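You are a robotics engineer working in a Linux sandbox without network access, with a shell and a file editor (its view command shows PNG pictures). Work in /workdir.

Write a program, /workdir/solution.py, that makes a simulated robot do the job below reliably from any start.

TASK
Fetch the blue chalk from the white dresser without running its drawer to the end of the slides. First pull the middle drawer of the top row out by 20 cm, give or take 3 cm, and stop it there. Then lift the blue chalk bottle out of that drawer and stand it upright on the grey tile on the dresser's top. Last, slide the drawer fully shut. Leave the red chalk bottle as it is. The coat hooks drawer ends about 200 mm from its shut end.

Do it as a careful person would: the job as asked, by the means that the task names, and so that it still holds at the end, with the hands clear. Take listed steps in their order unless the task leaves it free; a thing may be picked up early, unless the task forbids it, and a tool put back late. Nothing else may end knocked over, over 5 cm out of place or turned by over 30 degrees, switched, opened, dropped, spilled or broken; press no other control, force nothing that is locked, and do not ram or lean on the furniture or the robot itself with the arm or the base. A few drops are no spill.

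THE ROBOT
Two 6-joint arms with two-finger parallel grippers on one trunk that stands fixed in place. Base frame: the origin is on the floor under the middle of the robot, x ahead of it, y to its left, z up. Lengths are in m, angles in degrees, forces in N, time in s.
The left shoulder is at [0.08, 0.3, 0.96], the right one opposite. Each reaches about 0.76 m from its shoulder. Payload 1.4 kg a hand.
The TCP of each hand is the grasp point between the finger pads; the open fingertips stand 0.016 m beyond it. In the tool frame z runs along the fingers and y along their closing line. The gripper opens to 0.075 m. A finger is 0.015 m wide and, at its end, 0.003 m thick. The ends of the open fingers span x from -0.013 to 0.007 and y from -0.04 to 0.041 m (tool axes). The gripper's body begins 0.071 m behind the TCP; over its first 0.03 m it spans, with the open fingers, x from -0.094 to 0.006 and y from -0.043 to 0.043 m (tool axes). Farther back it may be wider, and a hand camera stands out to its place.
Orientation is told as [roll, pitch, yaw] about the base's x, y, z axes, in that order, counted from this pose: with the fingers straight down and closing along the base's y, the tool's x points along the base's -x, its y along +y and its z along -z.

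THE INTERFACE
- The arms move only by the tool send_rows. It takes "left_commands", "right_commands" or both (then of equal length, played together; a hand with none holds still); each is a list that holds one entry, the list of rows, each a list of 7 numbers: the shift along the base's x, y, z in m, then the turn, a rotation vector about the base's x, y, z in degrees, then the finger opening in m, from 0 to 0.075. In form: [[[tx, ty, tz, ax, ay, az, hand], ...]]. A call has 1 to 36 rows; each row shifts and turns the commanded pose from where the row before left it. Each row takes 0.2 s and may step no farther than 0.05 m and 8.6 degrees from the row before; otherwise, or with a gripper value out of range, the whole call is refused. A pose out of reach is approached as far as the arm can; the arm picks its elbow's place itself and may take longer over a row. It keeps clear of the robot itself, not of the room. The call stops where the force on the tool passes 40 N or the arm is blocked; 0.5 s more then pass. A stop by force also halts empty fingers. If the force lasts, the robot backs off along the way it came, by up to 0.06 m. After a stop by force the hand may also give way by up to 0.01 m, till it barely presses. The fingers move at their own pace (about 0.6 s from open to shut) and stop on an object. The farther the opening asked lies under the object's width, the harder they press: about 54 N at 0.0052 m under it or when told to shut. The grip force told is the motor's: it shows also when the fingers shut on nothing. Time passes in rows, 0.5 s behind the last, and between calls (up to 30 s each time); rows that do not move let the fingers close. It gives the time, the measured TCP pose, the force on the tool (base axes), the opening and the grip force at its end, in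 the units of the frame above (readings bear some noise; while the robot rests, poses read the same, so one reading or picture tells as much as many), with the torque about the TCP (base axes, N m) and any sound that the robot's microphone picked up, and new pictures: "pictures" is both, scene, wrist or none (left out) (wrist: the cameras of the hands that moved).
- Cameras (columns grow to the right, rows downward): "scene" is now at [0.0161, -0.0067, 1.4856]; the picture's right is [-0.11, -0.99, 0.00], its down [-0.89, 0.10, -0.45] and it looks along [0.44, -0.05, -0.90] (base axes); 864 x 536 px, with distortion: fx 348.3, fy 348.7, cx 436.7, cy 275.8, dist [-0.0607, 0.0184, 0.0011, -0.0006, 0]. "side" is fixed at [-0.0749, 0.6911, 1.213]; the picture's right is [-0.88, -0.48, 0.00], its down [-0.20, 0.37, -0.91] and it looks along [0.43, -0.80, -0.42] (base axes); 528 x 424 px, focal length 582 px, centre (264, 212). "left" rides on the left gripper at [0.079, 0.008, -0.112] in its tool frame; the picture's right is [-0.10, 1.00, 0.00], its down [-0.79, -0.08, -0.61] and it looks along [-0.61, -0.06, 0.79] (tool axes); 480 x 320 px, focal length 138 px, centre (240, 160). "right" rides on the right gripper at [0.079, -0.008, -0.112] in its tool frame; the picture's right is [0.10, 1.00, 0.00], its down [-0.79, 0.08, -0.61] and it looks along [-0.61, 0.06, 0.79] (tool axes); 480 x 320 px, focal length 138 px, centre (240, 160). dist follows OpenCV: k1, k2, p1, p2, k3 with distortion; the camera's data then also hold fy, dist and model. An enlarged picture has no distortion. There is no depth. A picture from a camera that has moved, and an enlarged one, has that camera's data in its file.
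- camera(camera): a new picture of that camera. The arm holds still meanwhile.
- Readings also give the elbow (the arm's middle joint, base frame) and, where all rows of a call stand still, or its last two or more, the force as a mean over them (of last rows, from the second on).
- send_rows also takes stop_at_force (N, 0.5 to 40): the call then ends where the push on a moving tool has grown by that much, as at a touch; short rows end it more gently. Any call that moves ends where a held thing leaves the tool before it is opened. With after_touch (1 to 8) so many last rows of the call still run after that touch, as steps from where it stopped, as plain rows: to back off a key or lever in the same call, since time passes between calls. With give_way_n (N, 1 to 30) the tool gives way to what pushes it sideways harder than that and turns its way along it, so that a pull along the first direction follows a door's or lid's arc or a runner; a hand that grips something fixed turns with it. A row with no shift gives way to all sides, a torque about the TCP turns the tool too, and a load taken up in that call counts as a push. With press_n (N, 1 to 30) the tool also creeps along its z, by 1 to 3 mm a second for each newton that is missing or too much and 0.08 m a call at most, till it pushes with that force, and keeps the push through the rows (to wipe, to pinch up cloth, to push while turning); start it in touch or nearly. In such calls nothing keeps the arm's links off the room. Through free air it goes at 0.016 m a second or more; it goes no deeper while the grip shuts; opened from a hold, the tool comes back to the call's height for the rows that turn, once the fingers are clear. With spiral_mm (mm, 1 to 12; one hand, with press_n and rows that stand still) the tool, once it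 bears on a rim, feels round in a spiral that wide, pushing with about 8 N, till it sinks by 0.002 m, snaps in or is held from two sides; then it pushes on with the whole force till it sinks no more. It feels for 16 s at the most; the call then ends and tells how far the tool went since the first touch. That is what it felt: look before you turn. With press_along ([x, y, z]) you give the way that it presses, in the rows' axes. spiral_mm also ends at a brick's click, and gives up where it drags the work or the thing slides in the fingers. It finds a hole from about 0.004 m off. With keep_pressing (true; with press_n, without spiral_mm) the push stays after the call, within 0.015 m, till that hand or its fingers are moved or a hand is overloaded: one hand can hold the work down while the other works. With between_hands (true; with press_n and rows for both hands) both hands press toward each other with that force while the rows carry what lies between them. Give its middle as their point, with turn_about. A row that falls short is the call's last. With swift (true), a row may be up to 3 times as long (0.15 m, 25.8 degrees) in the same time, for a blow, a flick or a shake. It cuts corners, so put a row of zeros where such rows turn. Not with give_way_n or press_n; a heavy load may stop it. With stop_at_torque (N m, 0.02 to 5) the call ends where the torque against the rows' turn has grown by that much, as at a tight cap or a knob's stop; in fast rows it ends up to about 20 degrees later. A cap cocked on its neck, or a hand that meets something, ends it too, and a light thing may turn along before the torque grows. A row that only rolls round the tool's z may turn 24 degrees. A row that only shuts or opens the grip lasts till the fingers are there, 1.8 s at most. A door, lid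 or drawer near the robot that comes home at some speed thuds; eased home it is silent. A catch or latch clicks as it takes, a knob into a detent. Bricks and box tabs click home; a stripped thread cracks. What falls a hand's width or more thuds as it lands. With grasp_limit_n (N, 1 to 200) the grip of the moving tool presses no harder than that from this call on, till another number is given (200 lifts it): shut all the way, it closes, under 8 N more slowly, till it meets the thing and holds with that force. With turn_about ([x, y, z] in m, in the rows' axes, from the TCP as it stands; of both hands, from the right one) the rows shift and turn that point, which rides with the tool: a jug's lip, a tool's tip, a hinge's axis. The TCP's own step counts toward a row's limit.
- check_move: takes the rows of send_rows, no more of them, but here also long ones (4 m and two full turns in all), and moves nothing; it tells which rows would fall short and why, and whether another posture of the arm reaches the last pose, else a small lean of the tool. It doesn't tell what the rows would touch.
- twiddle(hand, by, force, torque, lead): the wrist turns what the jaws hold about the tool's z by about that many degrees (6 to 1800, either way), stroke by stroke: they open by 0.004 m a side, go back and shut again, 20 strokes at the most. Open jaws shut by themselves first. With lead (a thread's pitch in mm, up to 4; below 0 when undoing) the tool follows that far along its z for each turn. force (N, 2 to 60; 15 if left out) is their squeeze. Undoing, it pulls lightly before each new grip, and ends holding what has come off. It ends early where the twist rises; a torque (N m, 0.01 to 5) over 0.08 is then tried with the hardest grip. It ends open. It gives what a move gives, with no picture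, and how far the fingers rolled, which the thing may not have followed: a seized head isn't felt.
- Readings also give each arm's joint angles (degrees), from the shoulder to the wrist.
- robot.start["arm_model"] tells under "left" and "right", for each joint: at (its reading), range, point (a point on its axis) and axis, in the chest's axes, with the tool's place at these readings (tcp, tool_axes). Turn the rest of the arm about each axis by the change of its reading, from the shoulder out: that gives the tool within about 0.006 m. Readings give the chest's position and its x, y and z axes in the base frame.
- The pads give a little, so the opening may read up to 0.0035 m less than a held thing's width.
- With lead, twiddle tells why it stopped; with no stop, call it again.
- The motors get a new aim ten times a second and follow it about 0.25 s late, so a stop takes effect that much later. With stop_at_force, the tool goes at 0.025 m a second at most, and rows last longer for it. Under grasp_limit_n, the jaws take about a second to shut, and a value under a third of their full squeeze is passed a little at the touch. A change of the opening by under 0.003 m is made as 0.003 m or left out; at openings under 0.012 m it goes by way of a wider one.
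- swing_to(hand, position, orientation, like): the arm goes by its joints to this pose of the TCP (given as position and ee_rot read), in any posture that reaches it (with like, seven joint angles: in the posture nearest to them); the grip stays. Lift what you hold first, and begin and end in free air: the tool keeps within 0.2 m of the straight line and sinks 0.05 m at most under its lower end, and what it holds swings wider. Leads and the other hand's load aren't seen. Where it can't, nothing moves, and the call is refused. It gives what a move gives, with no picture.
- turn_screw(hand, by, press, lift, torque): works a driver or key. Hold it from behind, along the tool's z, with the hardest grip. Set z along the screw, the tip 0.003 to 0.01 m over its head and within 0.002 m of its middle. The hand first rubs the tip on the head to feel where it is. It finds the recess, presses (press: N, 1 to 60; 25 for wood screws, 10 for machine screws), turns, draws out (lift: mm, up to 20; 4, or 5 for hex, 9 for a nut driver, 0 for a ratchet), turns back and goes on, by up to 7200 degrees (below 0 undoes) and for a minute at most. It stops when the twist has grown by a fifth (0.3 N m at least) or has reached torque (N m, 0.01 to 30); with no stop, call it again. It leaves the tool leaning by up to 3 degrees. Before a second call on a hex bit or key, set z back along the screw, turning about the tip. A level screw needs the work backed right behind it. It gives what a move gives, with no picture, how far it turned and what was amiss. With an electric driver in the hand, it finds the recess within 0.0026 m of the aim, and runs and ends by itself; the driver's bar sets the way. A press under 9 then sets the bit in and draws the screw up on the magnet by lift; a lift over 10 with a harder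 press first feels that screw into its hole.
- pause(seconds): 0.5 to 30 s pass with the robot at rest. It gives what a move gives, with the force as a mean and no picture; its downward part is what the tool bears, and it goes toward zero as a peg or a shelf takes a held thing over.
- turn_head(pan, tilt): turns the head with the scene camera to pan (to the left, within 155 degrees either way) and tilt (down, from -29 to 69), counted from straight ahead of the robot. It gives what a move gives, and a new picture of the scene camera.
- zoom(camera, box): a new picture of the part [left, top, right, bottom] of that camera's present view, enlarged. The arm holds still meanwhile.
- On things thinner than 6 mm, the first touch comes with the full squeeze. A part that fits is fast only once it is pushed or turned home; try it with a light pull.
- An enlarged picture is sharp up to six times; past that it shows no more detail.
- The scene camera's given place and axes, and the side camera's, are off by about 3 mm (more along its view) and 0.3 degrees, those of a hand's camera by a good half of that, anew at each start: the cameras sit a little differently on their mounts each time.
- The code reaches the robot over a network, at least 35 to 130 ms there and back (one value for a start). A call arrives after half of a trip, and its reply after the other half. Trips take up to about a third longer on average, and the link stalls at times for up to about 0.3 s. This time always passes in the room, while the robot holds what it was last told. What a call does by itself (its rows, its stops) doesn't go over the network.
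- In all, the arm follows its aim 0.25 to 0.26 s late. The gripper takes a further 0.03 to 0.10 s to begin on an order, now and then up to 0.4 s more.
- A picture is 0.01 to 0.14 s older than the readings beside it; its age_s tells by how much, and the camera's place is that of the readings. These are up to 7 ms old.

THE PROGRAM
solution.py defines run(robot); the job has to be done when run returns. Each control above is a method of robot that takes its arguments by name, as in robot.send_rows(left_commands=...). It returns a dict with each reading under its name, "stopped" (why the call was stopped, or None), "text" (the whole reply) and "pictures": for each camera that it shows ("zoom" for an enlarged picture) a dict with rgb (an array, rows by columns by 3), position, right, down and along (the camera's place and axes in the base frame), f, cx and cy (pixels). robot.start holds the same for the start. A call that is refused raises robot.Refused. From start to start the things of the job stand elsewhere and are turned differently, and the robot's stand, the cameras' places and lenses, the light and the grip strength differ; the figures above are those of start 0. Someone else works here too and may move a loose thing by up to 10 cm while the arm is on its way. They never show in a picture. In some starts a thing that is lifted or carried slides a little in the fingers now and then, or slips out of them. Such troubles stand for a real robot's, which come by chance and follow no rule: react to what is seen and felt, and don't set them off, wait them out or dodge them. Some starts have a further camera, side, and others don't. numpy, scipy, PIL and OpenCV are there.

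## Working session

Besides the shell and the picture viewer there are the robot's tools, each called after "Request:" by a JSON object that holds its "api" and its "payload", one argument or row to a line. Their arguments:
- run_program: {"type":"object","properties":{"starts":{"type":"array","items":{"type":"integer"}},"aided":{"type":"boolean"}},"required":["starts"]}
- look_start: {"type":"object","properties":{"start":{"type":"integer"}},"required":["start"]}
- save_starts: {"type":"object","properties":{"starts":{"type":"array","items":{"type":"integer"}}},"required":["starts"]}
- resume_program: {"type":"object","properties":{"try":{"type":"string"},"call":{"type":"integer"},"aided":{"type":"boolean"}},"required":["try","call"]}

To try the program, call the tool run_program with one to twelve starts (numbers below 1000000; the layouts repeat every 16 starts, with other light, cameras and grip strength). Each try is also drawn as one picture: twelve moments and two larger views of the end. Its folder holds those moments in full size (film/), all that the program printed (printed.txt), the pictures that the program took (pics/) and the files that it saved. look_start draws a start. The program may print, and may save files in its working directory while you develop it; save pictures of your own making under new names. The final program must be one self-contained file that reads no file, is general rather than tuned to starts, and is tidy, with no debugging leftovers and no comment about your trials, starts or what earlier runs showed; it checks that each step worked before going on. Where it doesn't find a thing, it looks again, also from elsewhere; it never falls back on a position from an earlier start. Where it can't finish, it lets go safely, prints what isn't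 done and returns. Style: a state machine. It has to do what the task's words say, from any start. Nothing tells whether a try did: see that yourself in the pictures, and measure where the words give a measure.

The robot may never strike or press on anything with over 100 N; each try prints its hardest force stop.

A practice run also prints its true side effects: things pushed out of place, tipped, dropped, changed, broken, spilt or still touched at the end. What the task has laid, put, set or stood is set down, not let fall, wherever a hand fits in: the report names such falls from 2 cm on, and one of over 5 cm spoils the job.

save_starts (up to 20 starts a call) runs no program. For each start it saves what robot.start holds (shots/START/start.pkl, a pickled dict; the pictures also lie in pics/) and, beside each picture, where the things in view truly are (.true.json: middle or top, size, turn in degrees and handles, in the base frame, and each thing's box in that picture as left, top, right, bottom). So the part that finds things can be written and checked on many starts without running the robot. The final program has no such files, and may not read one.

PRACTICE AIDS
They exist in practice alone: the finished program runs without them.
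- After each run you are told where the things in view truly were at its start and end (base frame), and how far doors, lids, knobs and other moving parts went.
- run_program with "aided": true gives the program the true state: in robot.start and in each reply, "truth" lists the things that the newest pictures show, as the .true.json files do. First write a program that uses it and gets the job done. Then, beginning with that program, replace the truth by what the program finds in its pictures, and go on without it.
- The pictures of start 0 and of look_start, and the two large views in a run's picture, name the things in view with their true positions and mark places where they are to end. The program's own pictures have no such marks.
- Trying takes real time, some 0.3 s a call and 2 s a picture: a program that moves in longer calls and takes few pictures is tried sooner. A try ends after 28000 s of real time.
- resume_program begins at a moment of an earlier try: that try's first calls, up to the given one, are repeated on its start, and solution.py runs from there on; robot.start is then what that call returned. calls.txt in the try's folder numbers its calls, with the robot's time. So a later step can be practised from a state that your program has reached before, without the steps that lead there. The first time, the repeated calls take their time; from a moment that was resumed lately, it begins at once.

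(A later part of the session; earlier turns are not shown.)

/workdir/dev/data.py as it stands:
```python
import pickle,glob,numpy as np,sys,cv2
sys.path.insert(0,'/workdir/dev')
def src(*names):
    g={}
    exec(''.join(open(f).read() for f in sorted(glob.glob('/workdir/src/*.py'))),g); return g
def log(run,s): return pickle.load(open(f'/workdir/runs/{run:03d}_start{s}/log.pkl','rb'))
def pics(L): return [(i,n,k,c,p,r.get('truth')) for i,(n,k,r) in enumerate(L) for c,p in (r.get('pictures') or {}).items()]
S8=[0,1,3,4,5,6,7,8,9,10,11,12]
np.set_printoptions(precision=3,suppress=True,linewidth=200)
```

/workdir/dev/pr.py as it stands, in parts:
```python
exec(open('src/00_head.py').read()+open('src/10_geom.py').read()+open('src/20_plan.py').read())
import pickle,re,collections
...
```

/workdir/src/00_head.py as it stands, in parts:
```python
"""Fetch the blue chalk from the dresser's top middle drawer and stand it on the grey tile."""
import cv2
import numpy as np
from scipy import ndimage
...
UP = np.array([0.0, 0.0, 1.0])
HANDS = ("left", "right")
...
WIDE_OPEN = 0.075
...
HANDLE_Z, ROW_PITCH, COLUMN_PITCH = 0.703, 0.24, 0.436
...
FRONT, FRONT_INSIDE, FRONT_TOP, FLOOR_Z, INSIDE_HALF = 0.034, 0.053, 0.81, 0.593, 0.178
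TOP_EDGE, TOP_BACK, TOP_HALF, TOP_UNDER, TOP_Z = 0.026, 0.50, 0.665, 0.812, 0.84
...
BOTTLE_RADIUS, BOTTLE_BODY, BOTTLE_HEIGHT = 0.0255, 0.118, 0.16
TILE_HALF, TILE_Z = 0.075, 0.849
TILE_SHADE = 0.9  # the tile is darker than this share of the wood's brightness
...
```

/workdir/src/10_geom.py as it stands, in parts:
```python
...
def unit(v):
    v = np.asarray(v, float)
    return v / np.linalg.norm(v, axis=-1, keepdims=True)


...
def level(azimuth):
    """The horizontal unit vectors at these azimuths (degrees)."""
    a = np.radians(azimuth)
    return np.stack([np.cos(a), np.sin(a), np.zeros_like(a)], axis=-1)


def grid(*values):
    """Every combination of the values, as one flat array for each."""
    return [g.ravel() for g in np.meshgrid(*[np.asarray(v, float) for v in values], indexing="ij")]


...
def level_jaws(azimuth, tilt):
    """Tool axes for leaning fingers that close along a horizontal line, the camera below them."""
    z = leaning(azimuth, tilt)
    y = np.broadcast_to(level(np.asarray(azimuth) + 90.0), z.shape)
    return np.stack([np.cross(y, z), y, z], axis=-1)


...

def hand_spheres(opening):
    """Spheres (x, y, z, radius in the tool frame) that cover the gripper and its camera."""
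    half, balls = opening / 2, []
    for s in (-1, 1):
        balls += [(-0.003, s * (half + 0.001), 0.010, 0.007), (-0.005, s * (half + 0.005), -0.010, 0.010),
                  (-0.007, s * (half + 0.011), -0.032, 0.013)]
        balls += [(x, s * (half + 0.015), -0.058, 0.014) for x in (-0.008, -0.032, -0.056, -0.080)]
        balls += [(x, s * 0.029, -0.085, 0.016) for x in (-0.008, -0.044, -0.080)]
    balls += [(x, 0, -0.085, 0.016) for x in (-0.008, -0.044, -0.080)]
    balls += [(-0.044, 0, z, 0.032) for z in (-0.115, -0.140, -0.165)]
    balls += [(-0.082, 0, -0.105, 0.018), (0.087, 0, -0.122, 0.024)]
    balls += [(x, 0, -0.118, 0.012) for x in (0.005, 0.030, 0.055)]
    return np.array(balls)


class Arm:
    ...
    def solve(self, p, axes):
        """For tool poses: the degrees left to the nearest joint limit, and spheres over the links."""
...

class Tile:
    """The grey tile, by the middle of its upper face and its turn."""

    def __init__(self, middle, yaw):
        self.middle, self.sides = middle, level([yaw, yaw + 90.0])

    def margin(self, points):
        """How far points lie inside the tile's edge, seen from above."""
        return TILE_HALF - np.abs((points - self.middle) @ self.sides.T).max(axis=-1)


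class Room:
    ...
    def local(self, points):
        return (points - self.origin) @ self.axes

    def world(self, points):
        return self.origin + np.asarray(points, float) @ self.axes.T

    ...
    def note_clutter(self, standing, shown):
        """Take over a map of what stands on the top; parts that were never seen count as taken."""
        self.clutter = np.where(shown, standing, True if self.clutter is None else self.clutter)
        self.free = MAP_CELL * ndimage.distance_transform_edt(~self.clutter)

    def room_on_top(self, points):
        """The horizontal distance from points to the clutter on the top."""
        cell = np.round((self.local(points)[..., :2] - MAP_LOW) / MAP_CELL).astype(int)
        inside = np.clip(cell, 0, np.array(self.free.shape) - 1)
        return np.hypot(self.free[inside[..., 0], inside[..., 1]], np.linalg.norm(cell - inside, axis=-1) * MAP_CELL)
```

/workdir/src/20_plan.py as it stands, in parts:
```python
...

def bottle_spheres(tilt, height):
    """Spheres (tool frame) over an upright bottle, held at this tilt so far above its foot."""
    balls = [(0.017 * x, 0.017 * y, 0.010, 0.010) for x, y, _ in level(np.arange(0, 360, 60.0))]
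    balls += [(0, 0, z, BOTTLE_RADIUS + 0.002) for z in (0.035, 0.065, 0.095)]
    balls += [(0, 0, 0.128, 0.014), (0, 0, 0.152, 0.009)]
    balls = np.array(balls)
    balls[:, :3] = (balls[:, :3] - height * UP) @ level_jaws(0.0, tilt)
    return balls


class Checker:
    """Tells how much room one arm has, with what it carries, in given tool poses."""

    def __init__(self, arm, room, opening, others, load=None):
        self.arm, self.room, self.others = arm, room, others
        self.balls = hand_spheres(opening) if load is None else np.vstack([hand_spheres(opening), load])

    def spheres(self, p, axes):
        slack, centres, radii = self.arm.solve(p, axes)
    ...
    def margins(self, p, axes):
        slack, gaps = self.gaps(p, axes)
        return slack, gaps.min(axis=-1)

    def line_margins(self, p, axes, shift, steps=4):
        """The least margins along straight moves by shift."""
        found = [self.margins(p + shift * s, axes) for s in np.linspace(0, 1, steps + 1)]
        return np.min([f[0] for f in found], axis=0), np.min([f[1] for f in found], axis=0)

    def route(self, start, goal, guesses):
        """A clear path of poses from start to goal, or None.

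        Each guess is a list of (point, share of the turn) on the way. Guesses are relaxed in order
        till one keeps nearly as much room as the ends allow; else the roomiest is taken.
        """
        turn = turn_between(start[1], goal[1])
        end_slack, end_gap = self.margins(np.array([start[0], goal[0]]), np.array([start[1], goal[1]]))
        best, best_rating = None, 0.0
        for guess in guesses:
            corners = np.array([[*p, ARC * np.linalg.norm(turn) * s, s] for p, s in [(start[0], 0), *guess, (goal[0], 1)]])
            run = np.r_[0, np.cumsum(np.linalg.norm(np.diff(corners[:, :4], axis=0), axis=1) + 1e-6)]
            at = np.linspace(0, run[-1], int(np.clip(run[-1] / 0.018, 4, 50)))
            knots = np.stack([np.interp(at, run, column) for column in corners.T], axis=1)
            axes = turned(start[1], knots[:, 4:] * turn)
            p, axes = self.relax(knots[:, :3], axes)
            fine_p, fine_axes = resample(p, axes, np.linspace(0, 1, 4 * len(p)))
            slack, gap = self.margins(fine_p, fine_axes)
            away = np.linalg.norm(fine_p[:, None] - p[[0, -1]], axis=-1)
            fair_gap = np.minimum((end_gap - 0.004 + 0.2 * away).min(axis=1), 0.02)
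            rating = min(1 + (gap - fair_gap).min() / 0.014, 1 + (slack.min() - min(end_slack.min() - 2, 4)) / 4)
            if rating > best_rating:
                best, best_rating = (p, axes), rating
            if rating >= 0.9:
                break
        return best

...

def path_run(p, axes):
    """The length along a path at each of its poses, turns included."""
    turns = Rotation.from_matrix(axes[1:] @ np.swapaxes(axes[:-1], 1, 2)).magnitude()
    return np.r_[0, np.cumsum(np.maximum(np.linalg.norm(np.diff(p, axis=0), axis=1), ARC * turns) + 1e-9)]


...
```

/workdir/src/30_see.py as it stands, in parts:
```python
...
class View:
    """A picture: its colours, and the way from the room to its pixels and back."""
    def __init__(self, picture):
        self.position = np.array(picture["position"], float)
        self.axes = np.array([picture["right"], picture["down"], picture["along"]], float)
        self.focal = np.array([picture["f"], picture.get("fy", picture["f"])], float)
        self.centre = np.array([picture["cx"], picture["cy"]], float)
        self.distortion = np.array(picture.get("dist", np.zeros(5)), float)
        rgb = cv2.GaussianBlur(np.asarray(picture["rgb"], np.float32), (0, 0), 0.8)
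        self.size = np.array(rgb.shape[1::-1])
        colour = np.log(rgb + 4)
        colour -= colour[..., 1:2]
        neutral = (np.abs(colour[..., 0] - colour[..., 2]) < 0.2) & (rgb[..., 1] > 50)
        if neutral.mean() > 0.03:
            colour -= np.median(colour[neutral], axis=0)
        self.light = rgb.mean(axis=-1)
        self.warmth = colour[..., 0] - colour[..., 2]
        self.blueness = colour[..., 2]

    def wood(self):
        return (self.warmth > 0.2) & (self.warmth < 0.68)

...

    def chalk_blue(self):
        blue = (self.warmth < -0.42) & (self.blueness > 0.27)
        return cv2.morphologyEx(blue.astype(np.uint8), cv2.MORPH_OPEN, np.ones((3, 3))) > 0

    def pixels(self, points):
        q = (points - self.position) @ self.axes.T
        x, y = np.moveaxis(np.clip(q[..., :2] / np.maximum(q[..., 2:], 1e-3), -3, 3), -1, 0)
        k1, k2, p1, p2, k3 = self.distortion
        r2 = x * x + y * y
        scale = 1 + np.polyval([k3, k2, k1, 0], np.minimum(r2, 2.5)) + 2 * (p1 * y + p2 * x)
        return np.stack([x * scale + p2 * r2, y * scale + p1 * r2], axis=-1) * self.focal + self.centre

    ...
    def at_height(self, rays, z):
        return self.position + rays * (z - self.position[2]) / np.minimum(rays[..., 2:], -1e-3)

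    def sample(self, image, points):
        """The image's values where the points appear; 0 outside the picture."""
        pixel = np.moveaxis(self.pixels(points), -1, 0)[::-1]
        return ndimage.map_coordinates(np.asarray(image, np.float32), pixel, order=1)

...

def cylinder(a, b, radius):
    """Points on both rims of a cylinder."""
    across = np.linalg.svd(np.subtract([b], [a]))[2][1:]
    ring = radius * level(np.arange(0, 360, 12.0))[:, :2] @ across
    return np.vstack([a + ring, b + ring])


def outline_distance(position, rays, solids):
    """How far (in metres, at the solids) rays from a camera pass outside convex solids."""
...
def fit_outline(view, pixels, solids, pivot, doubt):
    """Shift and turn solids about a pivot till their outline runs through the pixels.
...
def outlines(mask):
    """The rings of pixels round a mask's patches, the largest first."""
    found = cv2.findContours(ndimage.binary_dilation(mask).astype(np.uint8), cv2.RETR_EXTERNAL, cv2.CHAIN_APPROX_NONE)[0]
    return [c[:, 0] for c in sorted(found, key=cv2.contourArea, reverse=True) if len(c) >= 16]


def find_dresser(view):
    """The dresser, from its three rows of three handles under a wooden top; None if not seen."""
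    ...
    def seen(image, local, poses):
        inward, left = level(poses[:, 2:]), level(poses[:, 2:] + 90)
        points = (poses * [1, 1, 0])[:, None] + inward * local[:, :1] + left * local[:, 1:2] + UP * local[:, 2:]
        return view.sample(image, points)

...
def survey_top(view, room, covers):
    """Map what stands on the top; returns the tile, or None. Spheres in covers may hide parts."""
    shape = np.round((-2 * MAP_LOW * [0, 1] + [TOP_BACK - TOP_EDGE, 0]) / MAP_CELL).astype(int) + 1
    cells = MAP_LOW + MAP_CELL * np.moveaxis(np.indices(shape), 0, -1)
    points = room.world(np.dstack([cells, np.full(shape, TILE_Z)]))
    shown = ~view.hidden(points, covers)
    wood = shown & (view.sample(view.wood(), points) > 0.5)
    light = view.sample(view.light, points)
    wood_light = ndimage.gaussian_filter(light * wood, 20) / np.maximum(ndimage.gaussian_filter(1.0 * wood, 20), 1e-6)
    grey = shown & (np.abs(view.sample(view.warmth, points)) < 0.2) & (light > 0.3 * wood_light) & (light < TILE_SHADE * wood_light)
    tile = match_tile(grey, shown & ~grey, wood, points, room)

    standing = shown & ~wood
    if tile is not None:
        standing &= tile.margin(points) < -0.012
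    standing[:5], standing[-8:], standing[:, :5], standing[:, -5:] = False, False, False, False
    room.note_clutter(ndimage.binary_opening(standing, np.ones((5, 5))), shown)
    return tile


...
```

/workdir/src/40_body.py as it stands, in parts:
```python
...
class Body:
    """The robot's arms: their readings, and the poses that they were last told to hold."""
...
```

View /workdir/dev/a.png

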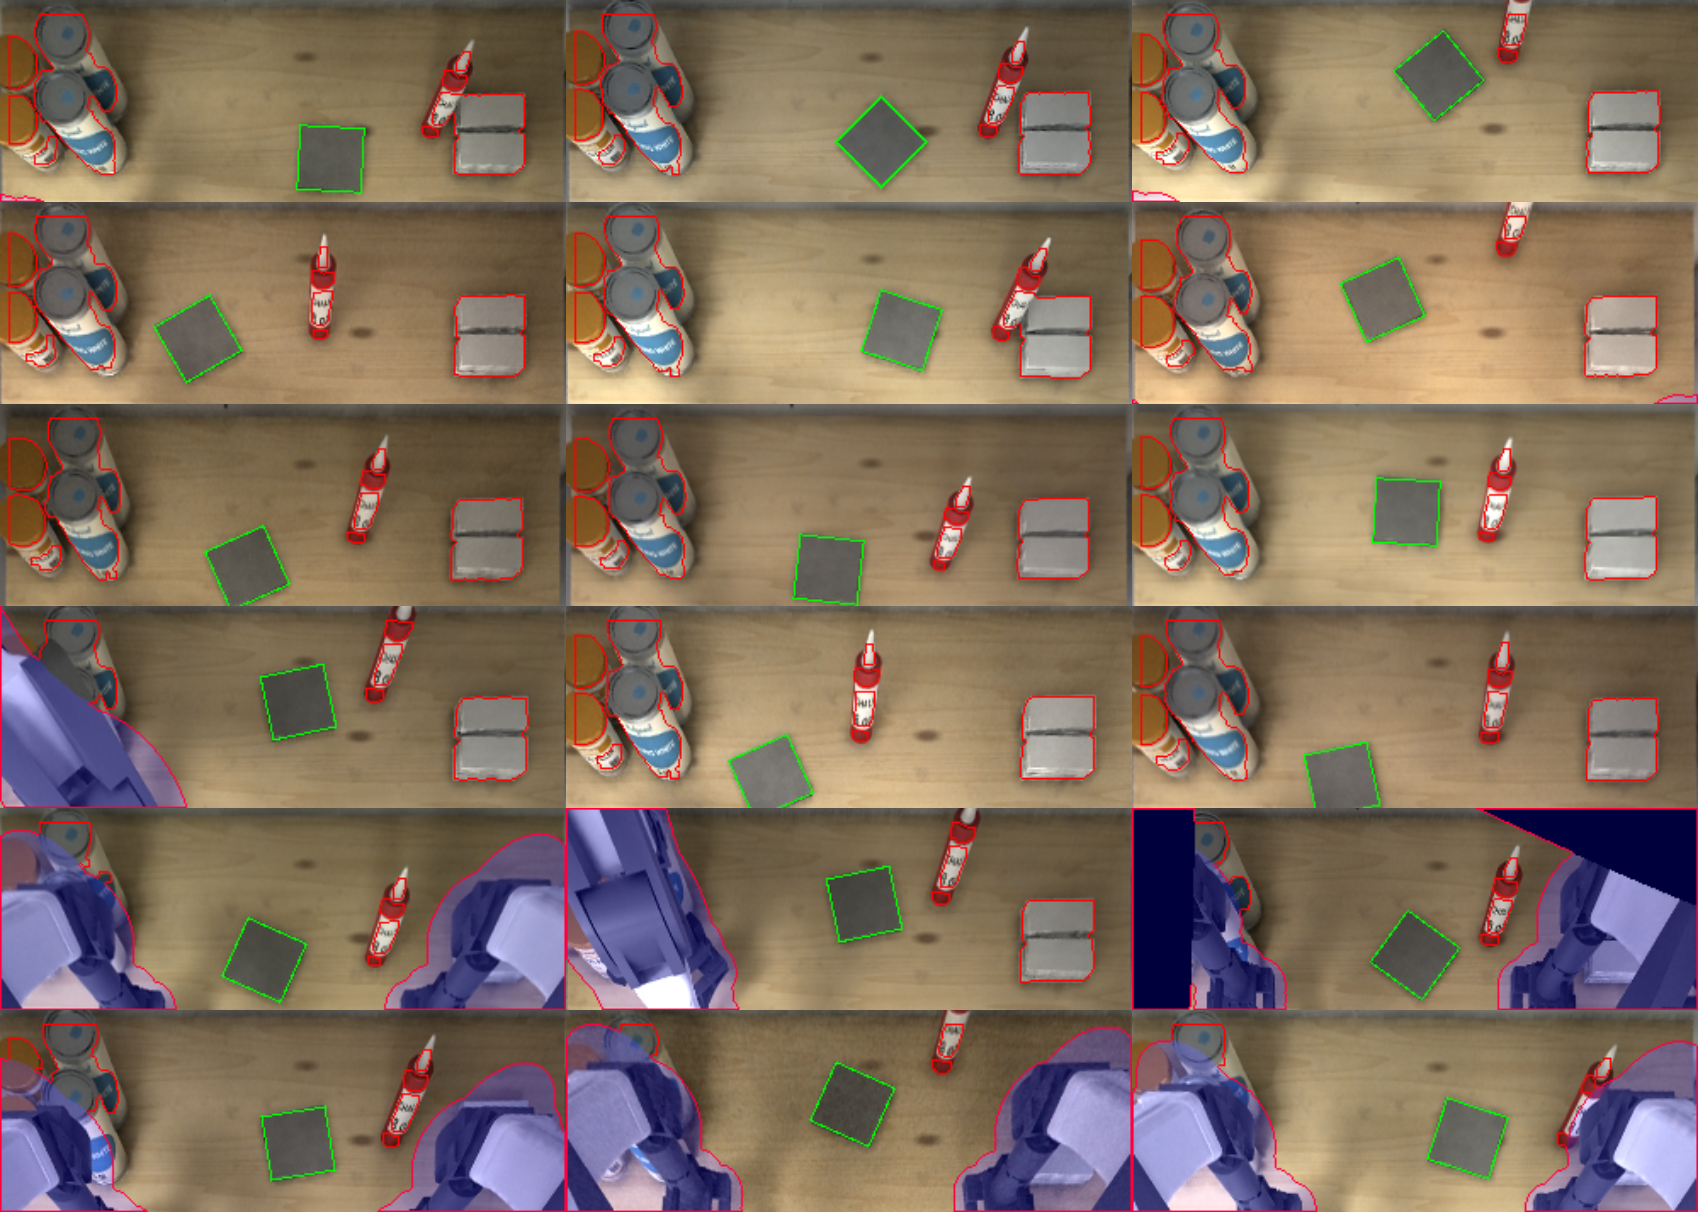

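```bash
cd /workdir && python3 - <<'E'
p='src/30_see.py'; s=open(p).read()
s=s.replace('''    standing = shown & ~wood
    if tile is not None:''','''    standing = shown & ~(wood & (warmth > 0.68 * np.median(warmth[wood] if wood.any() else 0)))
    if tile is not None:''')
s=s.replace('''    light = view.sample(view.light, points)
''','''    light, warmth = view.sample(view.light, points), view.sample(view.warmth, points)
''')
s=s.replace("(np.abs(view.sample(view.warmth, points)) < 0.2)","(np.abs(warmth) < 0.2)")
s=s.replace("room.note_clutter(ndimage.binary_opening(standing, np.ones((5, 5))), shown)","standing = ndimage.binary_closing(ndimage.binary_opening(standing, np.ones((3, 3))), np.ones((7, 7)))\n    room.note_clutter(ndimage.binary_opening(standing, np.ones((7, 7))), shown)")
s=s.replace("(self.warmth < -0.42) & (self.blueness > 0.27)","(self.warmth < -0.4) & (self.blueness > -0.36 * self.warmth)")
s=s.replace('''def cylinder(a, b, radius):
    """Points on both rims of a cylinder."""
    across = np.linalg.svd(np.subtract([b], [a]))[2][1:]
    ring = radius * level(np.arange(0, 360, 12.0))[:, :2] @ across
    return np.vstack([a + ring, b + ring])


''','')
s+='''

def hull_of(patches):
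    """Evenly spaced pixels on the convex hull of some patches."""
    corners = cv2.convexHull(np.vstack(patches))[:, 0]
    corners = np.vstack([corners, corners[:1]])
    run = np.r_[0, np.cumsum(np.linalg.norm(np.diff(corners, axis=0), axis=1))]
    return np.column_stack([np.interp(np.linspace(0, run[-1], 120), run, column) for column in corners.T])


def fit_bottle(view, hull, guess, doubt):
    """The bottle near a guess whose blue body has this hull, and the share of the hull that agrees."""
    pivot = guess.at(GRIP_HEIGHT)
    shift, turn, share = fit_outline(view, hull, [guess.body()], pivot, doubt)
    return Bottle(pivot + shift + turn @ (guess.foot - pivot), turn @ guess.axis), share


def bottle_near(view, guess, doubt):
    """The blue bottle about where it is expected; None if it isn't seen there."""
    patches = [patch for patch in outlines(view.chalk_blue())[:12]
               if np.percentile(outline_distance(view.position, view.rays(patch), [guess.body()]), 80) < 0.025]
    if not patches:
        return None
    bottle, share = fit_bottle(view, hull_of(patches), guess, doubt)
    return bottle if share > 0.45 else None


def find_bottle(view, room, floor):
    """The blue bottle, standing or lying, in the drawer or on the top as floor says; None if not seen."""
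    def over_floor(patch):
        inward, side, _ = room.local(view.at_height(view.rays([patch.mean(axis=0)])[0], TOP_Z if floor > FLOOR_Z else FRONT_TOP))
        if floor > FLOOR_Z:
            return inward > TOP_EDGE and abs(side) < 1.3 * TOP_HALF
        return FRONT + 0.005 - room.opening < inward < TOP_EDGE and abs(side) < COLUMN_PITCH / 2

    patches = [patch for patch in outlines(view.chalk_blue())[:30] if over_floor(patch)]
    if not patches:
        return None
    places = view.at_height(view.rays([patch.mean(axis=0) for patch in patches]), floor + BOTTLE_RADIUS)
    sights = unit(places - view.position)
    apart = np.linalg.norm(sights - sights[0], axis=1) * np.linalg.norm(places[0] - view.position)
    hull = hull_of([patch for patch, d in zip(patches, apart) if d < BOTTLE_BODY])
    rays = view.rays(hull)

    rim = view.at_height(rays, floor + BOTTLE_BODY)
    away = unit((rim.mean(axis=0) - view.position) * [1, 1, 0])
    far = rim[rim @ away > (rim @ away).max() - 0.01].mean(axis=0)
    guesses = [Bottle(far - 0.85 * BOTTLE_RADIUS * away - BOTTLE_BODY * UP, UP)]
    flat = view.at_height(rays, floor + BOTTLE_RADIUS)
    length = np.linalg.svd(flat - flat.mean(axis=0))[2][0]
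    for axis in (length, -length):
        shoulder = flat.mean(axis=0) + axis * ((flat - flat.mean(axis=0)) @ axis).max()
        guesses.append(Bottle(shoulder - axis * (BOTTLE_BODY + 0.005), axis))

    white = (np.abs(view.warmth) < 0.25) & (view.light > 0.5 * np.median(view.light))
    best, best_rating = None, 0.8
    for guess in guesses:
        bottle, share = fit_bottle(view, hull, guess, [0.03, 0.03, 1e-4, 1e-4, 1e-4, 1e-4 if guess.upright() else 0.4])
        rating = share + 0.5 * view.sample(white, bottle.at(np.linspace(0.125, 0.15, 6))).mean()
        if rating > best_rating:
            best, best_rating = bottle, rating
    return best
'''
open(p,'w').write(s)
p='src/10_geom.py'; s=open(p).read()
s=s.replace('''def hand_spheres(''','''def cylinder(a, b, radius):
    """Points on both rims of a cylinder."""
    across = np.linalg.svd(np.subtract([b], [a]))[2][1:]
    ring = radius * level(np.arange(0, 360, 12.0))[:, :2] @ across
    return np.vstack([a + ring, b + ring])


def hand_spheres(''')
s=s.replace('''class Tile:
''','''class Bottle:
    """A chalk bottle, by the middle of its foot and the direction of its nozzle."""

    def __init__(self, foot, axis):
        self.foot, self.axis = foot, axis

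    def at(self, height):
        return self.foot + np.multiply.outer(height, self.axis)

    def upright(self):
        return self.axis[2] > 0.9

    def frame(self):
        """The least turn that takes an upright bottle to this one's direction."""
        return Rotation.align_vectors([self.axis], [UP])[0].as_matrix()

    def body(self):
        return cylinder(self.foot, self.at(BOTTLE_BODY), BOTTLE_RADIUS)

    def spheres(self):
        rim = self.at(0.01) + 0.017 * level(np.arange(0, 360, 60.0)) @ self.frame().T
        stack = self.at(np.array([0.035, 0.065, 0.095, 0.128, 0.152]))
        return np.c_[np.vstack([rim, stack]), [0.01] * 6 + [BOTTLE_RADIUS + 0.002] * 3 + [0.014, 0.009]]

    def in_tool(self, p, axes):
        return Bottle((self.foot - p) @ axes, self.axis @ axes)

    def in_base(self, p, axes):
        return Bottle(p + axes @ self.foot, axes @ self.axis)


class Tile:
''')
open(p,'w').write(s)
p='src/20_plan.py'; s=open(p).read()
a=s.index('def bottle_spheres'); b=s.index('class Checker')
s=s[:a]+s[b:]
open(p,'w').write(s)
p='src/00_head.py'; s=open(p).read()
s=s.replace("TILE_HALF, TILE_Z =","GRIP_HEIGHT = 0.098\nTILE_HALF, TILE_Z =")
open(p,'w').write(s)
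E
cd dev; cat > p5.py <<'E'
from data import *; import kin,time
g=src(); globals().update(g)
def tr(T):
    d=[t for t in T if t['name']=='coat hooks drawer'][0]; n=-np.array(d['axis']); return np.array(d['handles'][0]),np.degrees(np.arctan2(n[1],n[0])),d['now']
ims=[]
for s in S8:
    P=pics(log(8,s))[-8:]; H,y,_=tr(P[0][5]); room=find_dresser(View(P[0][4])); room.opening=.2
    B=np.array([t for t in P[7][5] if t['name']=='chalk bottle' and t['centre'][2]<.8][0]['centre'])
    for x in (P[5],P[7]):
        v=View(x[4]); t=time.time(); b=find_bottle(v,room,FLOOR_Z)
        print(s,None if b is None else ((b.at(.08)-B)*1000,b.axis),round(time.time()-t,2), find_bottle(v,room,TOP_Z))
    im=x[4]['rgb'][...,::-1].copy()*1.5; m=v.chalk_blue(); im[ndimage.binary_dilation(m)&~m]=(0,0,255); im=np.clip(im,0,255).astype(np.uint8)
    if b: cv2.polylines(im,[cv2.convexHull(v.pixels(b.body()).round().astype(np.int32))],True,(0,255,0))
    ims.append(cv2.getRectSubPix(im,(300,300),tuple(v.pixels(B))))
cv2.imwrite('a.png',np.vstack([np.hstack(ims[i:i+6]) for i in range(0,len(ims),6)]))
E
python3 p5.py
```

```text
0 (array([ 15.501,  11.836, -54.5  ]), array([0.998, 0.057, 0.   ])) 0.08 <Bottle object at 0x7f5cdef76e40>
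0 (array([3.126, 3.716, 0.001]), array([-0.,  0.,  1.])) 0.14 None
1 (array([-5.185, -2.87 , -0.001]), array([-0.,  0.,  1.])) 0.06 None
1 (array([-2.445, -3.507,  0.   ]), array([-0.,  0.,  1.])) 0.1 None
3 (array([ 65.469,   3.972, -54.499]), array([-1.   ,  0.007,  0.   ])) 0.09 <Bottle object at 0x7f5cdd32f890>
3 (array([3.574, 2.964, 0.003]), array([ 0., -0.,  1.])) 0.07 None
4 (array([-5.111,  3.12 , -0.   ]), array([ 0., -0.,  1.])) 0.09 None
4 (array([0.372, 1.474, 0.001]), array([ 0., -0.,  1.])) 0.14 None
5 (array([-3.636, 10.849, -0.   ]), array([ 0., -0.,  1.])) 0.12 <Bottle object at 0x7f5cdd32e450>
5 (array([0.174, 8.586, 0.002]), array([ 0., -0.,  1.])) 0.08 None
6 (array([-8.658,  3.357, -0.   ]), array([ 0., -0.,  1.])) 0.08 <Bottle object at 0x7f5cdd32d910>
6 (array([-5.794,  1.952,  0.001]), array([ 0., -0.,  1.])) 0.08 None
7 (array([-0.497, -5.772,  0.   ]), array([0., 0., 1.])) 0.13 None
7 (array([-1.211, -3.888, -0.001]), array([0., 0., 1.])) 0.13 None
8 (array([-10.766,  -7.019,  -0.   ]), array([ 0., -0.,  1.])) 0.08 <Bottle object at 0x7f5cdd32ef90>
8 (array([-5.332, -7.309, -0.001]), array([-0.,  0.,  1.])) 0.11 None
9 (array([11.403,  5.195, -0.001]), array([-0., -0.,  1.])) 0.09 None
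9 (array([ 7.786,  3.615, -0.006]), array([-0.,  0.,  1.])) 0.1 None
10 (array([ 8.06 ,  4.593, -0.   ]), array([-0.,  0.,  1.])) 0.08 None
10 (array([7.474, 2.217, 0.007]), array([0., 0., 1.])) 0.09 None
11 (array([ 24.601, -12.22 , -54.499]), array([ 0.995, -0.101,  0.   ])) 0.08 <Bottle object at 0x7f5cdd32fd70>
11 (array([-1.049, -8.382,  0.002]), array([0., 0., 1.])) 0.11 None
12 (array([ 20.098,   7.166, -54.499]), array([0.988, 0.156, 0.   ])) 0.08 <Bottle object at 0x7f5cdd32f590>
12 (array([0.513, 3.058, 0.002]), array([0., 0., 1.])) 0.1 None
```

View /workdir/dev/a.png

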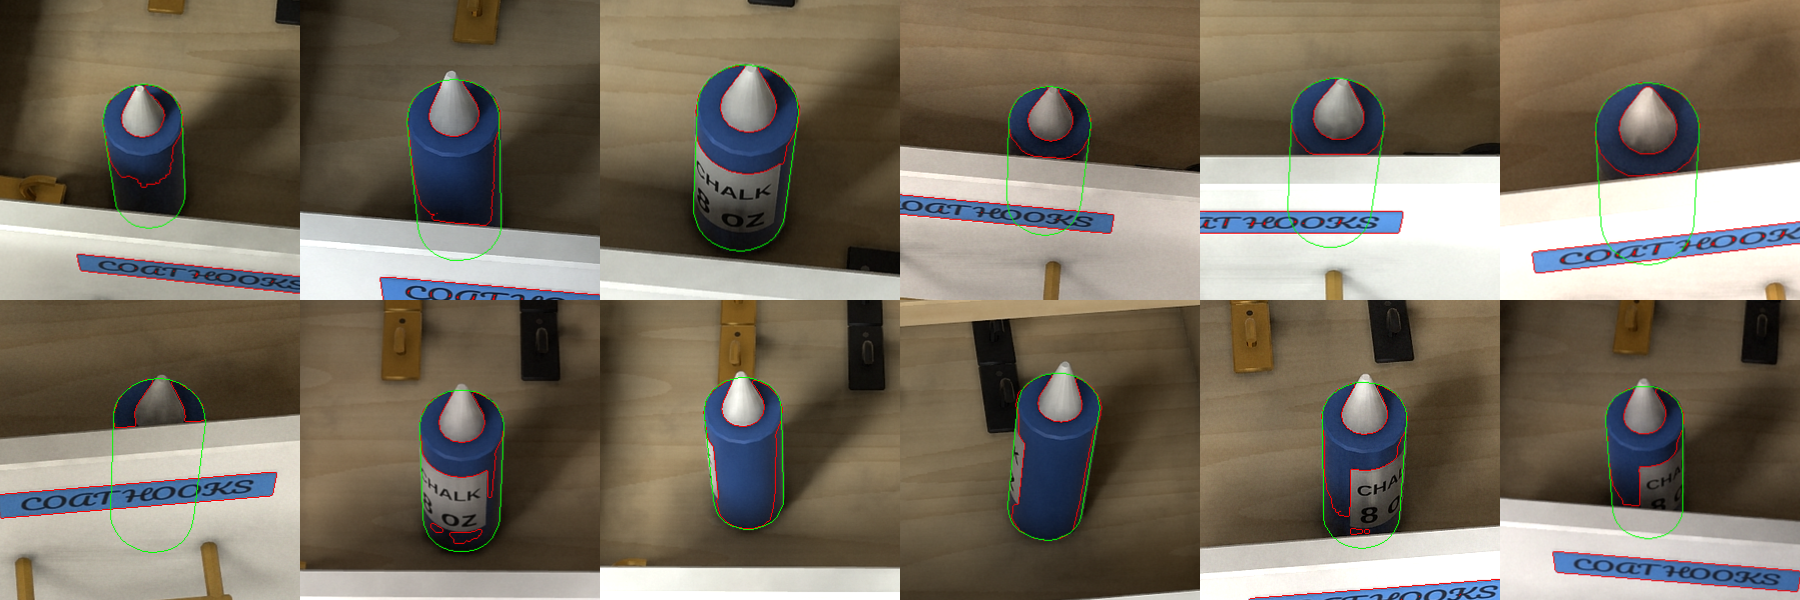

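```bash
cd /workdir/dev; cat > p6.py <<'E'
from data import *; import kin,time
g=src(); globals().update(g)
for s in S8:
    P=pics(log(8,s))[-8:]; room=find_dresser(View(P[0][4])); 
    B=np.array([t for t in P[7][5] if t['name']=='chalk bottle' and t['centre'][2]<.8][0]['centre'])
    o=[]
    for x,pt in ((P[5],room.world([.13,.40,.89])),(P[5],B+[0,0,.03]),(P[7],B+[0,0,.03]),(P[7],room.world([-.166,0,.767]))):
        v=View(x[4]); c=v.pixels(pt).astype(int); k=int(v.focal[0]*.04); sl=np.s_[max(c[1]-k,0):c[1]+k,c[0]-k:c[0]+k]; m=v.warmth[sl]<-.4
        o.append(np.array([np.median(v.warmth[sl][m]),np.median(v.blueness[sl][m]/-v.warmth[sl][m])]).round(2) if m.any() else None)
    print(s,'tin, bottle, zoom, label',*o)
E
python3 p6.py
```

```text
0 tin, bottle, zoom, label [-0.64  0.33] [-0.69  0.59] [-0.89  0.57] [-0.74  0.49]
1 tin, bottle, zoom, label [-0.65  0.33] [-0.82  0.56] [-0.96  0.55] [-0.82  0.48]
3 tin, bottle, zoom, label [-0.64  0.34] [-0.79  0.57] [-0.92  0.56] [-0.77  0.49]
4 tin, bottle, zoom, label [-0.63  0.33] [-0.62  0.61] [-0.83  0.59] [-0.79  0.49]
5 tin, bottle, zoom, label [-0.63  0.33] [-0.59  0.6 ] [-0.76  0.59] [-0.79  0.49]
6 tin, bottle, zoom, label [-0.62  0.34] [-0.59  0.63] [-0.72  0.6 ] [-0.78  0.49]
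7 tin, bottle, zoom, label [-0.65  0.34] [-0.56  0.59] [-0.83  0.57] [-0.84  0.48]
8 tin, bottle, zoom, label [-0.63  0.34] [-0.74  0.59] [-0.92  0.57] [-0.82  0.49]
9 tin, bottle, zoom, label [-0.6   0.33] [-0.77  0.57] [-0.89  0.57] [-0.79  0.49]
10 tin, bottle, zoom, label None [-0.79  0.56] [-0.97  0.55] [-0.82  0.49]
11 tin, bottle, zoom, label [-0.64  0.33] [-0.74  0.58] [-0.87  0.57] [-0.8   0.49]
12 tin, bottle, zoom, label [-0.62  0.33] [-0.76  0.58] [-0.94  0.57] [-0.83  0.49]
```

```bash
cd /workdir && python3 - <<'E'
p='src/30_see.py'; s=open(p).read()
a=s.index('    def chalk_blue'); b=s.index('    def pixels')
s=s[:a]+'''    def chalk_blue(self):
        """The patches of the bottle's deep blue, as rings of pixels."""
        blue = ndimage.binary_opening((self.warmth < -0.3) & (self.blueness > -0.4 * self.warmth), np.ones((3, 3)))
        labels, count = ndimage.label(blue)
        warmth, blueness = (ndimage.mean(image, labels, np.arange(1, count + 1)) for image in (self.warmth, self.blueness))
        return outlines(np.r_[False, (warmth < -0.42) & (blueness > -0.46 * warmth)][labels])[:20]

'''+s[b:]
s=s.replace("colour = np.log(rgb + 4)","colour = np.log(rgb + 3)")
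s=s.replace("outlines(view.chalk_blue())[:12]","view.chalk_blue()")
a=s.index('def find_bottle')
s=s[:a]+'''def blue_over(view, room, floor):
    """The blue patches that are seen in the drawer or on the top, as floor says."""
    return [patch for patch in view.chalk_blue() if sees_floor(view, room, floor, view.rays([patch.mean(axis=0)]))[0]]


def sees_floor(view, room, floor, rays):
    """Which rays go into the open drawer or over the top, as floor says."""
    if floor > FLOOR_Z:
        inward, side, _ = room.local(view.at_height(rays, TOP_Z)).T
        return (inward > TOP_EDGE - 0.01) & (np.abs(side) < 1.3 * TOP_HALF)
    inward, side, _ = room.local(view.at_height(rays, FRONT_TOP)).T
    return (inward > FRONT + 0.005 - room.opening) & (inward < TOP_EDGE) & (np.abs(side) < COLUMN_PITCH / 2)


def find_bottle(view, room, floor):
    """The blue bottle, standing or lying on the floor at this height; None if it isn't seen."""
    patches = blue_over(view, room, floor)
    if not patches:
        return None
    places = view.at_height(view.rays([patch.mean(axis=0) for patch in patches]), floor + BOTTLE_RADIUS)
    sights = unit(places - view.position)
    apart = np.linalg.norm(sights - sights[0], axis=1) * np.linalg.norm(places[0] - view.position)
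    hull = hull_of([patch for patch, distance in zip(patches, apart) if distance < BOTTLE_BODY])
    rays = view.rays(hull)

    rim = view.at_height(rays, floor + BOTTLE_BODY)
    away = unit((rim.mean(axis=0) - view.position) * [1, 1, 0])
    far = rim[rim @ away > (rim @ away).max() - 0.01].mean(axis=0)
    guesses = [Bottle(far - 0.85 * BOTTLE_RADIUS * away - BOTTLE_BODY * UP, UP)]
    flat = view.at_height(rays, floor + BOTTLE_RADIUS)
    middle = flat.mean(axis=0)
    length = np.linalg.svd(flat - middle)[2][0]
    guesses += [Bottle(middle + axis * (((flat - middle) @ axis).max() - BOTTLE_BODY - 0.005), axis) for axis in (length, -length)]

    white = (np.abs(view.warmth) < 0.25) & (view.light > 0.5 * np.median(view.light))
    best, best_rating = None, 0.85
    for guess in guesses:
        bottle, share = fit_bottle(view, hull, guess, [0.03, 0.03, 1e-4, 1e-4, 1e-4, 1e-4 if guess.upright() else 0.4])
        nozzle = np.vstack([cylinder(*bottle.at(np.array([0.126, 0.134])), 0.007), cylinder(*bottle.at(np.array([0.14, 0.15])), 0.002)])
        shown = sees_floor(view, room, floor, unit(nozzle - view.position))
        rating = share + 0.6 * np.where(shown, view.sample(white, nozzle), 0.4).mean() + 0.1 * bottle.upright()
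        if rating > best_rating:
            best, best_rating = bottle, rating
    return best
'''
open(p,'w').write(s)

p='src/20_plan.py'; s=open(p).read()
a=s.index('    def line_margins'); b=s.index('    def route')
s=s[:a]+'''    def holds(self, p, axes):
        """For tool poses at the bottle: the cost of each and its best straight way in and out."""
        shape, p, axes = p.shape, p.reshape(-1, 3), axes.reshape(-1, 3, 3)
        cost, way = np.full(len(p), np.inf), np.zeros_like(p)
        kept = np.flatnonzero(self.arm.solve(p, axes)[0] > 0)
        at_bottle = risk(*self.margins(p[kept], axes[kept]))
        kept, at_bottle = kept[at_bottle < np.inf], at_bottle[at_bottle < np.inf]
        for slant in (0.0, -0.6, 0.5):
            out = axes[kept] @ unit([slant, 0, -1])
            on_way = [risk(*self.margins(p[kept] + out * STANDOFF * share, axes[kept])) for share in (0.5, 1)]
            total = np.maximum(at_bottle, np.max(on_way, axis=0)) + 0.3 * on_way[1] + 0.02 * abs(slant)
            better = total < cost[kept]
            cost[kept[better]], way[kept[better]] = total[better], out[better]
        return cost.reshape(shape[:-1]), way.reshape(shape)

'''+s[b:]
s=s.replace('''class Checker:''','''Hold = namedtuple("Hold", "hand p axes way")  # a tool pose at the bottle, and the direction back out


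def risk(slack, gap):
    """A cost for having little joint travel (degrees) or room (m) to spare; infinite with none."""
    return np.where((slack > 0) & (gap > 0.002), np.exp(-np.abs(gap) / 0.009) + 0.2 * np.exp(-np.abs(slack) / 6), np.inf)


class Checker:''')
s=s.replace('''def path_run''','''class Planner:
    """Chooses how to take the bottle and where to stand it.

    A grip that fits into the drawer is steep and doesn't reach far. For a far tile the bottle is
    first stood on the free wood near the front, and taken again with a flatter grip.
    """

    def __init__(self, checkers, room):
        self.checkers = checkers
        tile = room.tile
        depth, side = grid(TOP_EDGE + np.array([0.048, 0.06, 0.08]), np.arange(-0.48, 0.49, 0.04))
        wood = room.world(np.c_[depth, side, TOP_Z + 0 * side])
        clear = np.minimum(np.minimum(depth - TOP_EDGE, -tile.margin(wood)), room.room_on_top(wood) - 0.02)
        wood, clear = wood[clear > 0.04], clear[clear > 0.04]
        offsets = np.arange(0, TILE_HALF - BOTTLE_RADIUS, 0.006)
        on_tile = np.vstack([tile.middle + np.outer(offsets, unit((c.arm.base - tile.middle) * [1, 1, 0])) for c in checkers.values()])
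        clear = np.r_[np.tile(TILE_HALF - offsets, len(checkers)), clear]
        self.spots = np.vstack([on_tile, wood])
        self.spot_cost = np.exp((BOTTLE_RADIUS - clear) / 0.012)

        self.stand_cost = {}
        for hand in checkers:
            held = [Bottle(np.zeros(3), UP).in_tool(GRIP_HEIGHT * UP, level_jaws(0.0, tilt)) for tilt in TILTS]
            self.stand_cost[hand] = np.array([self.stands(hand, bottle)[0].min(axis=1) for bottle in held])
        every = np.vstack(list(self.stand_cost.values()))
        finish = (every + self.spot_cost)[:, :len(on_tile)].min(axis=1)
        self.spot_cost[len(on_tile):] += REGRASP_COST + (every + finish[:, None]).min(axis=0)[len(on_tile):]

    def stands(self, hand, held):
        """Costs, poses and ways out (by spot and azimuth) for standing a held bottle upright."""
        checker = self.checkers[hand]
        radial = self.spots - checker.arm.base
        swing = np.array([0.0, -20, 20, -40, 40])
        tilt = np.degrees(np.arctan2(-held.axis[0], -held.axis[2]))
        axes = level_jaws(np.degrees(np.arctan2(radial[:, 1:2], radial[:, :1])) + swing, tilt)
        p = self.spots[:, None] - axes @ held.foot
        cost, way = checker.holds(p, axes)
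        return cost + 0.0004 * np.abs(swing), p, axes, way

    def stand(self, hand, held):
        """The best place to stand the held bottle, as a hold; None if there is none."""
        cost, p, axes, way = self.stands(hand, held)
        cost = cost + self.spot_cost[:, None]
        best = np.unravel_index(np.argmin(cost), cost.shape)
        return Hold(hand, p[best], axes[best], way[best]) if cost[best] < np.inf else None

    def grasps(self, bottle):
        """Ways to take the bottle that lead on to the tile, the best first."""
        azimuths = np.arange(0, 360, 7.5)
        axes = bottle.frame() @ level_jaws(azimuths + 0 * TILTS[:, None], TILTS[:, None] + 0 * azimuths)
        p = np.broadcast_to(bottle.at(GRIP_HEIGHT), axes.shape[:-1])
        found = []
        for hand, checker in self.checkers.items():
            cost, way = checker.holds(p, axes)
            cost += (self.stand_cost[hand] + self.spot_cost).min(axis=1)[:, None]
            cost += 0.02 * np.abs(axes[..., 1] @ unit(p[0, 0] - checker.arm.base))
            found += [(cost[i, j], Hold(hand, p[i, j], axes[i, j], way[i, j])) for i, j in zip(*np.nonzero(cost < np.inf))]
        return [hold for _, hold in sorted(found, key=lambda entry: entry[0])]


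def path_run''')
open(p,'w').write(s)
p='src/00_head.py'; s=open(p).read()
s=s.replace("import cv2\n","from collections import Counter, namedtuple\n\nimport cv2\n")
s+='''TILTS = np.arange(5, 86, 5.0)  # of the fingers from the bottle's axis
STANDOFF = 0.07
REGRASP_COST = 0.12
'''
open(p,'w').write(s)
E
cd dev; python3 p5.py | awk 'NR%2==0'; cat > p7.py <<'E'
from data import *; import kin,time
g=src(); globals().update(g)
class R: pass
def desc(c,h,room):
    sl,gp=c.margins(h.p,h.axes); z=h.axes[:,2]; y=h.axes[:,1]
    return f"{h.hand[0]} at{room.local(h.p).round(3)} az{np.degrees(np.arctan2(y[1],y[0]))-90:.0f} tilt{np.degrees(np.arccos(-z[2])):.0f} way{(h.way@h.axes)[0]:.1f} slack{sl:.0f} gap{gp*1000:.0f}"
for s in S8:
    L=log(8,s); P=pics(L)[-8:]; r=R(); r.start=L[0][2]; b=Body(r); b.reading=L[P[5][0]][2]
    v=View(P[5][4]); room=find_dresser(View(P[0][4])); room.opening=.2
    room.tile=survey_top(v,room,np.vstack([b.spheres(h) for h in HANDS])+[0,0,0,.02])
    bo=find_bottle(View(P[7][4]),room,FLOOR_Z); t=time.time()
    ch={h:Checker(b.arms[h],room,WIDE_OPEN,[]) for h in HANDS}; pl=Planner(ch,room); print(s,'plan time',round(time.time()-t,1))
    for k in range(3):
        gs=pl.grasps(bo)
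        if not gs: print('none'); break
        h=gs[0]; held=bo.in_tool(h.p,h.axes); st=pl.stand(h.hand,held); bo=held.in_base(st.p,st.axes); off=np.linalg.norm(bo.foot-room.tile.middle)
        print('   ',desc(ch[h.hand],h,room),'->',desc(ch[h.hand],st,room),f'off {off:.3f}')
        if off<.06: break
E
python3 p7.py
```

```text
0 (array([3.374, 3.818, 0.002]), array([-0.,  0.,  1.])) 0.19 None
0 plan time 1.0
    r at[-0.049  0.041  0.691] az75 tilt55 way-0.5 slack55 gap19 -> r at[ 0.126 -0.113  0.947] az24 tilt55 way0.0 slack59 gap81 off 0.000
1 plan time 0.6
    r at[-0.027  0.044  0.691] az68 tilt60 way0.0 slack45 gap8 -> r at[ 0.106 -0.24   0.938] az10 tilt60 way0.0 slack56 gap61 off 0.174
    r at[ 0.106 -0.24   0.938] az8 tilt70 way0.0 slack69 gap61 -> r at[ 0.166 -0.077  0.947] az22 tilt70 way-0.0 slack18 gap43 off 0.000
3 plan time 1.0
none
4 plan time 0.8
    l at[-0.078 -0.044  0.691] az-90 tilt55 way-0.5 slack40 gap2 -> l at[0.178 0.199 0.947] az-4 tilt55 way-0.0 slack39 gap82 off 0.000
5 plan time 0.8
    l at[-0.082 -0.059  0.691] az-97 tilt70 way-0.5 slack26 gap3 -> l at[0.106 0.08  0.938] az-20 tilt70 way-0.0 slack66 gap56 off 0.225
    r at[0.106 0.08  0.938] az38 tilt65 way0.0 slack33 gap56 -> r at[ 0.198 -0.125  0.947] az16 tilt65 way0.0 slack34 gap56 off 0.000
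6 plan time 1.2
    l at[-0.08  -0.001  0.691] az-67 tilt10 way-0.5 slack47 gap3 -> l at[0.074 0.28  0.938] az-8 tilt10 way0.4 slack7 gap30 off 0.287
    l at[0.074 0.28  0.938] az-8 tilt70 way0.0 slack42 gap53 -> l at[0.274 0.075 0.947] az-22 tilt70 way-0.0 slack15 gap43 off 0.000
7 plan time 0.6
none
8 plan time 0.7
none
9 plan time 0.8
none
10 plan time 0.8
none
11 plan time 0.7
none
12 plan time 0.6
    r at[-0.028  0.02   0.691] az60 tilt55 way-0.5 slack47 gap10 -> r at[ 0.106 -0.08   0.938] az24 tilt55 way0.0 slack17 gap55 off 0.252
    l at[ 0.106 -0.08   0.938] az-30 tilt65 way-0.0 slack28 gap61 -> l at[0.09  0.171 0.947] az-7 tilt65 way0.0 slack68 gap91 off 0.000Traceback (most recent call last):
  File "/workdir/dev/p5.py", line 12, in <module>
    im=x[4]['rgb'][...,::-1].copy()*1.5; m=v.chalk_blue(); im[ndimage.binary_dilation(m)&~m]=(0,0,255); im=np.clip(im,0,255).astype(np.uint8)
                                                              ~~~~~~~~~~~~~~~~~~~~~~~^^^
    input = np.asarray(input)
ValueError: setting an array element with a sequence. The requested array has an inhomogeneous shape after 1 dimensions. The detected shape was (5,) + inhomogeneous part.
```

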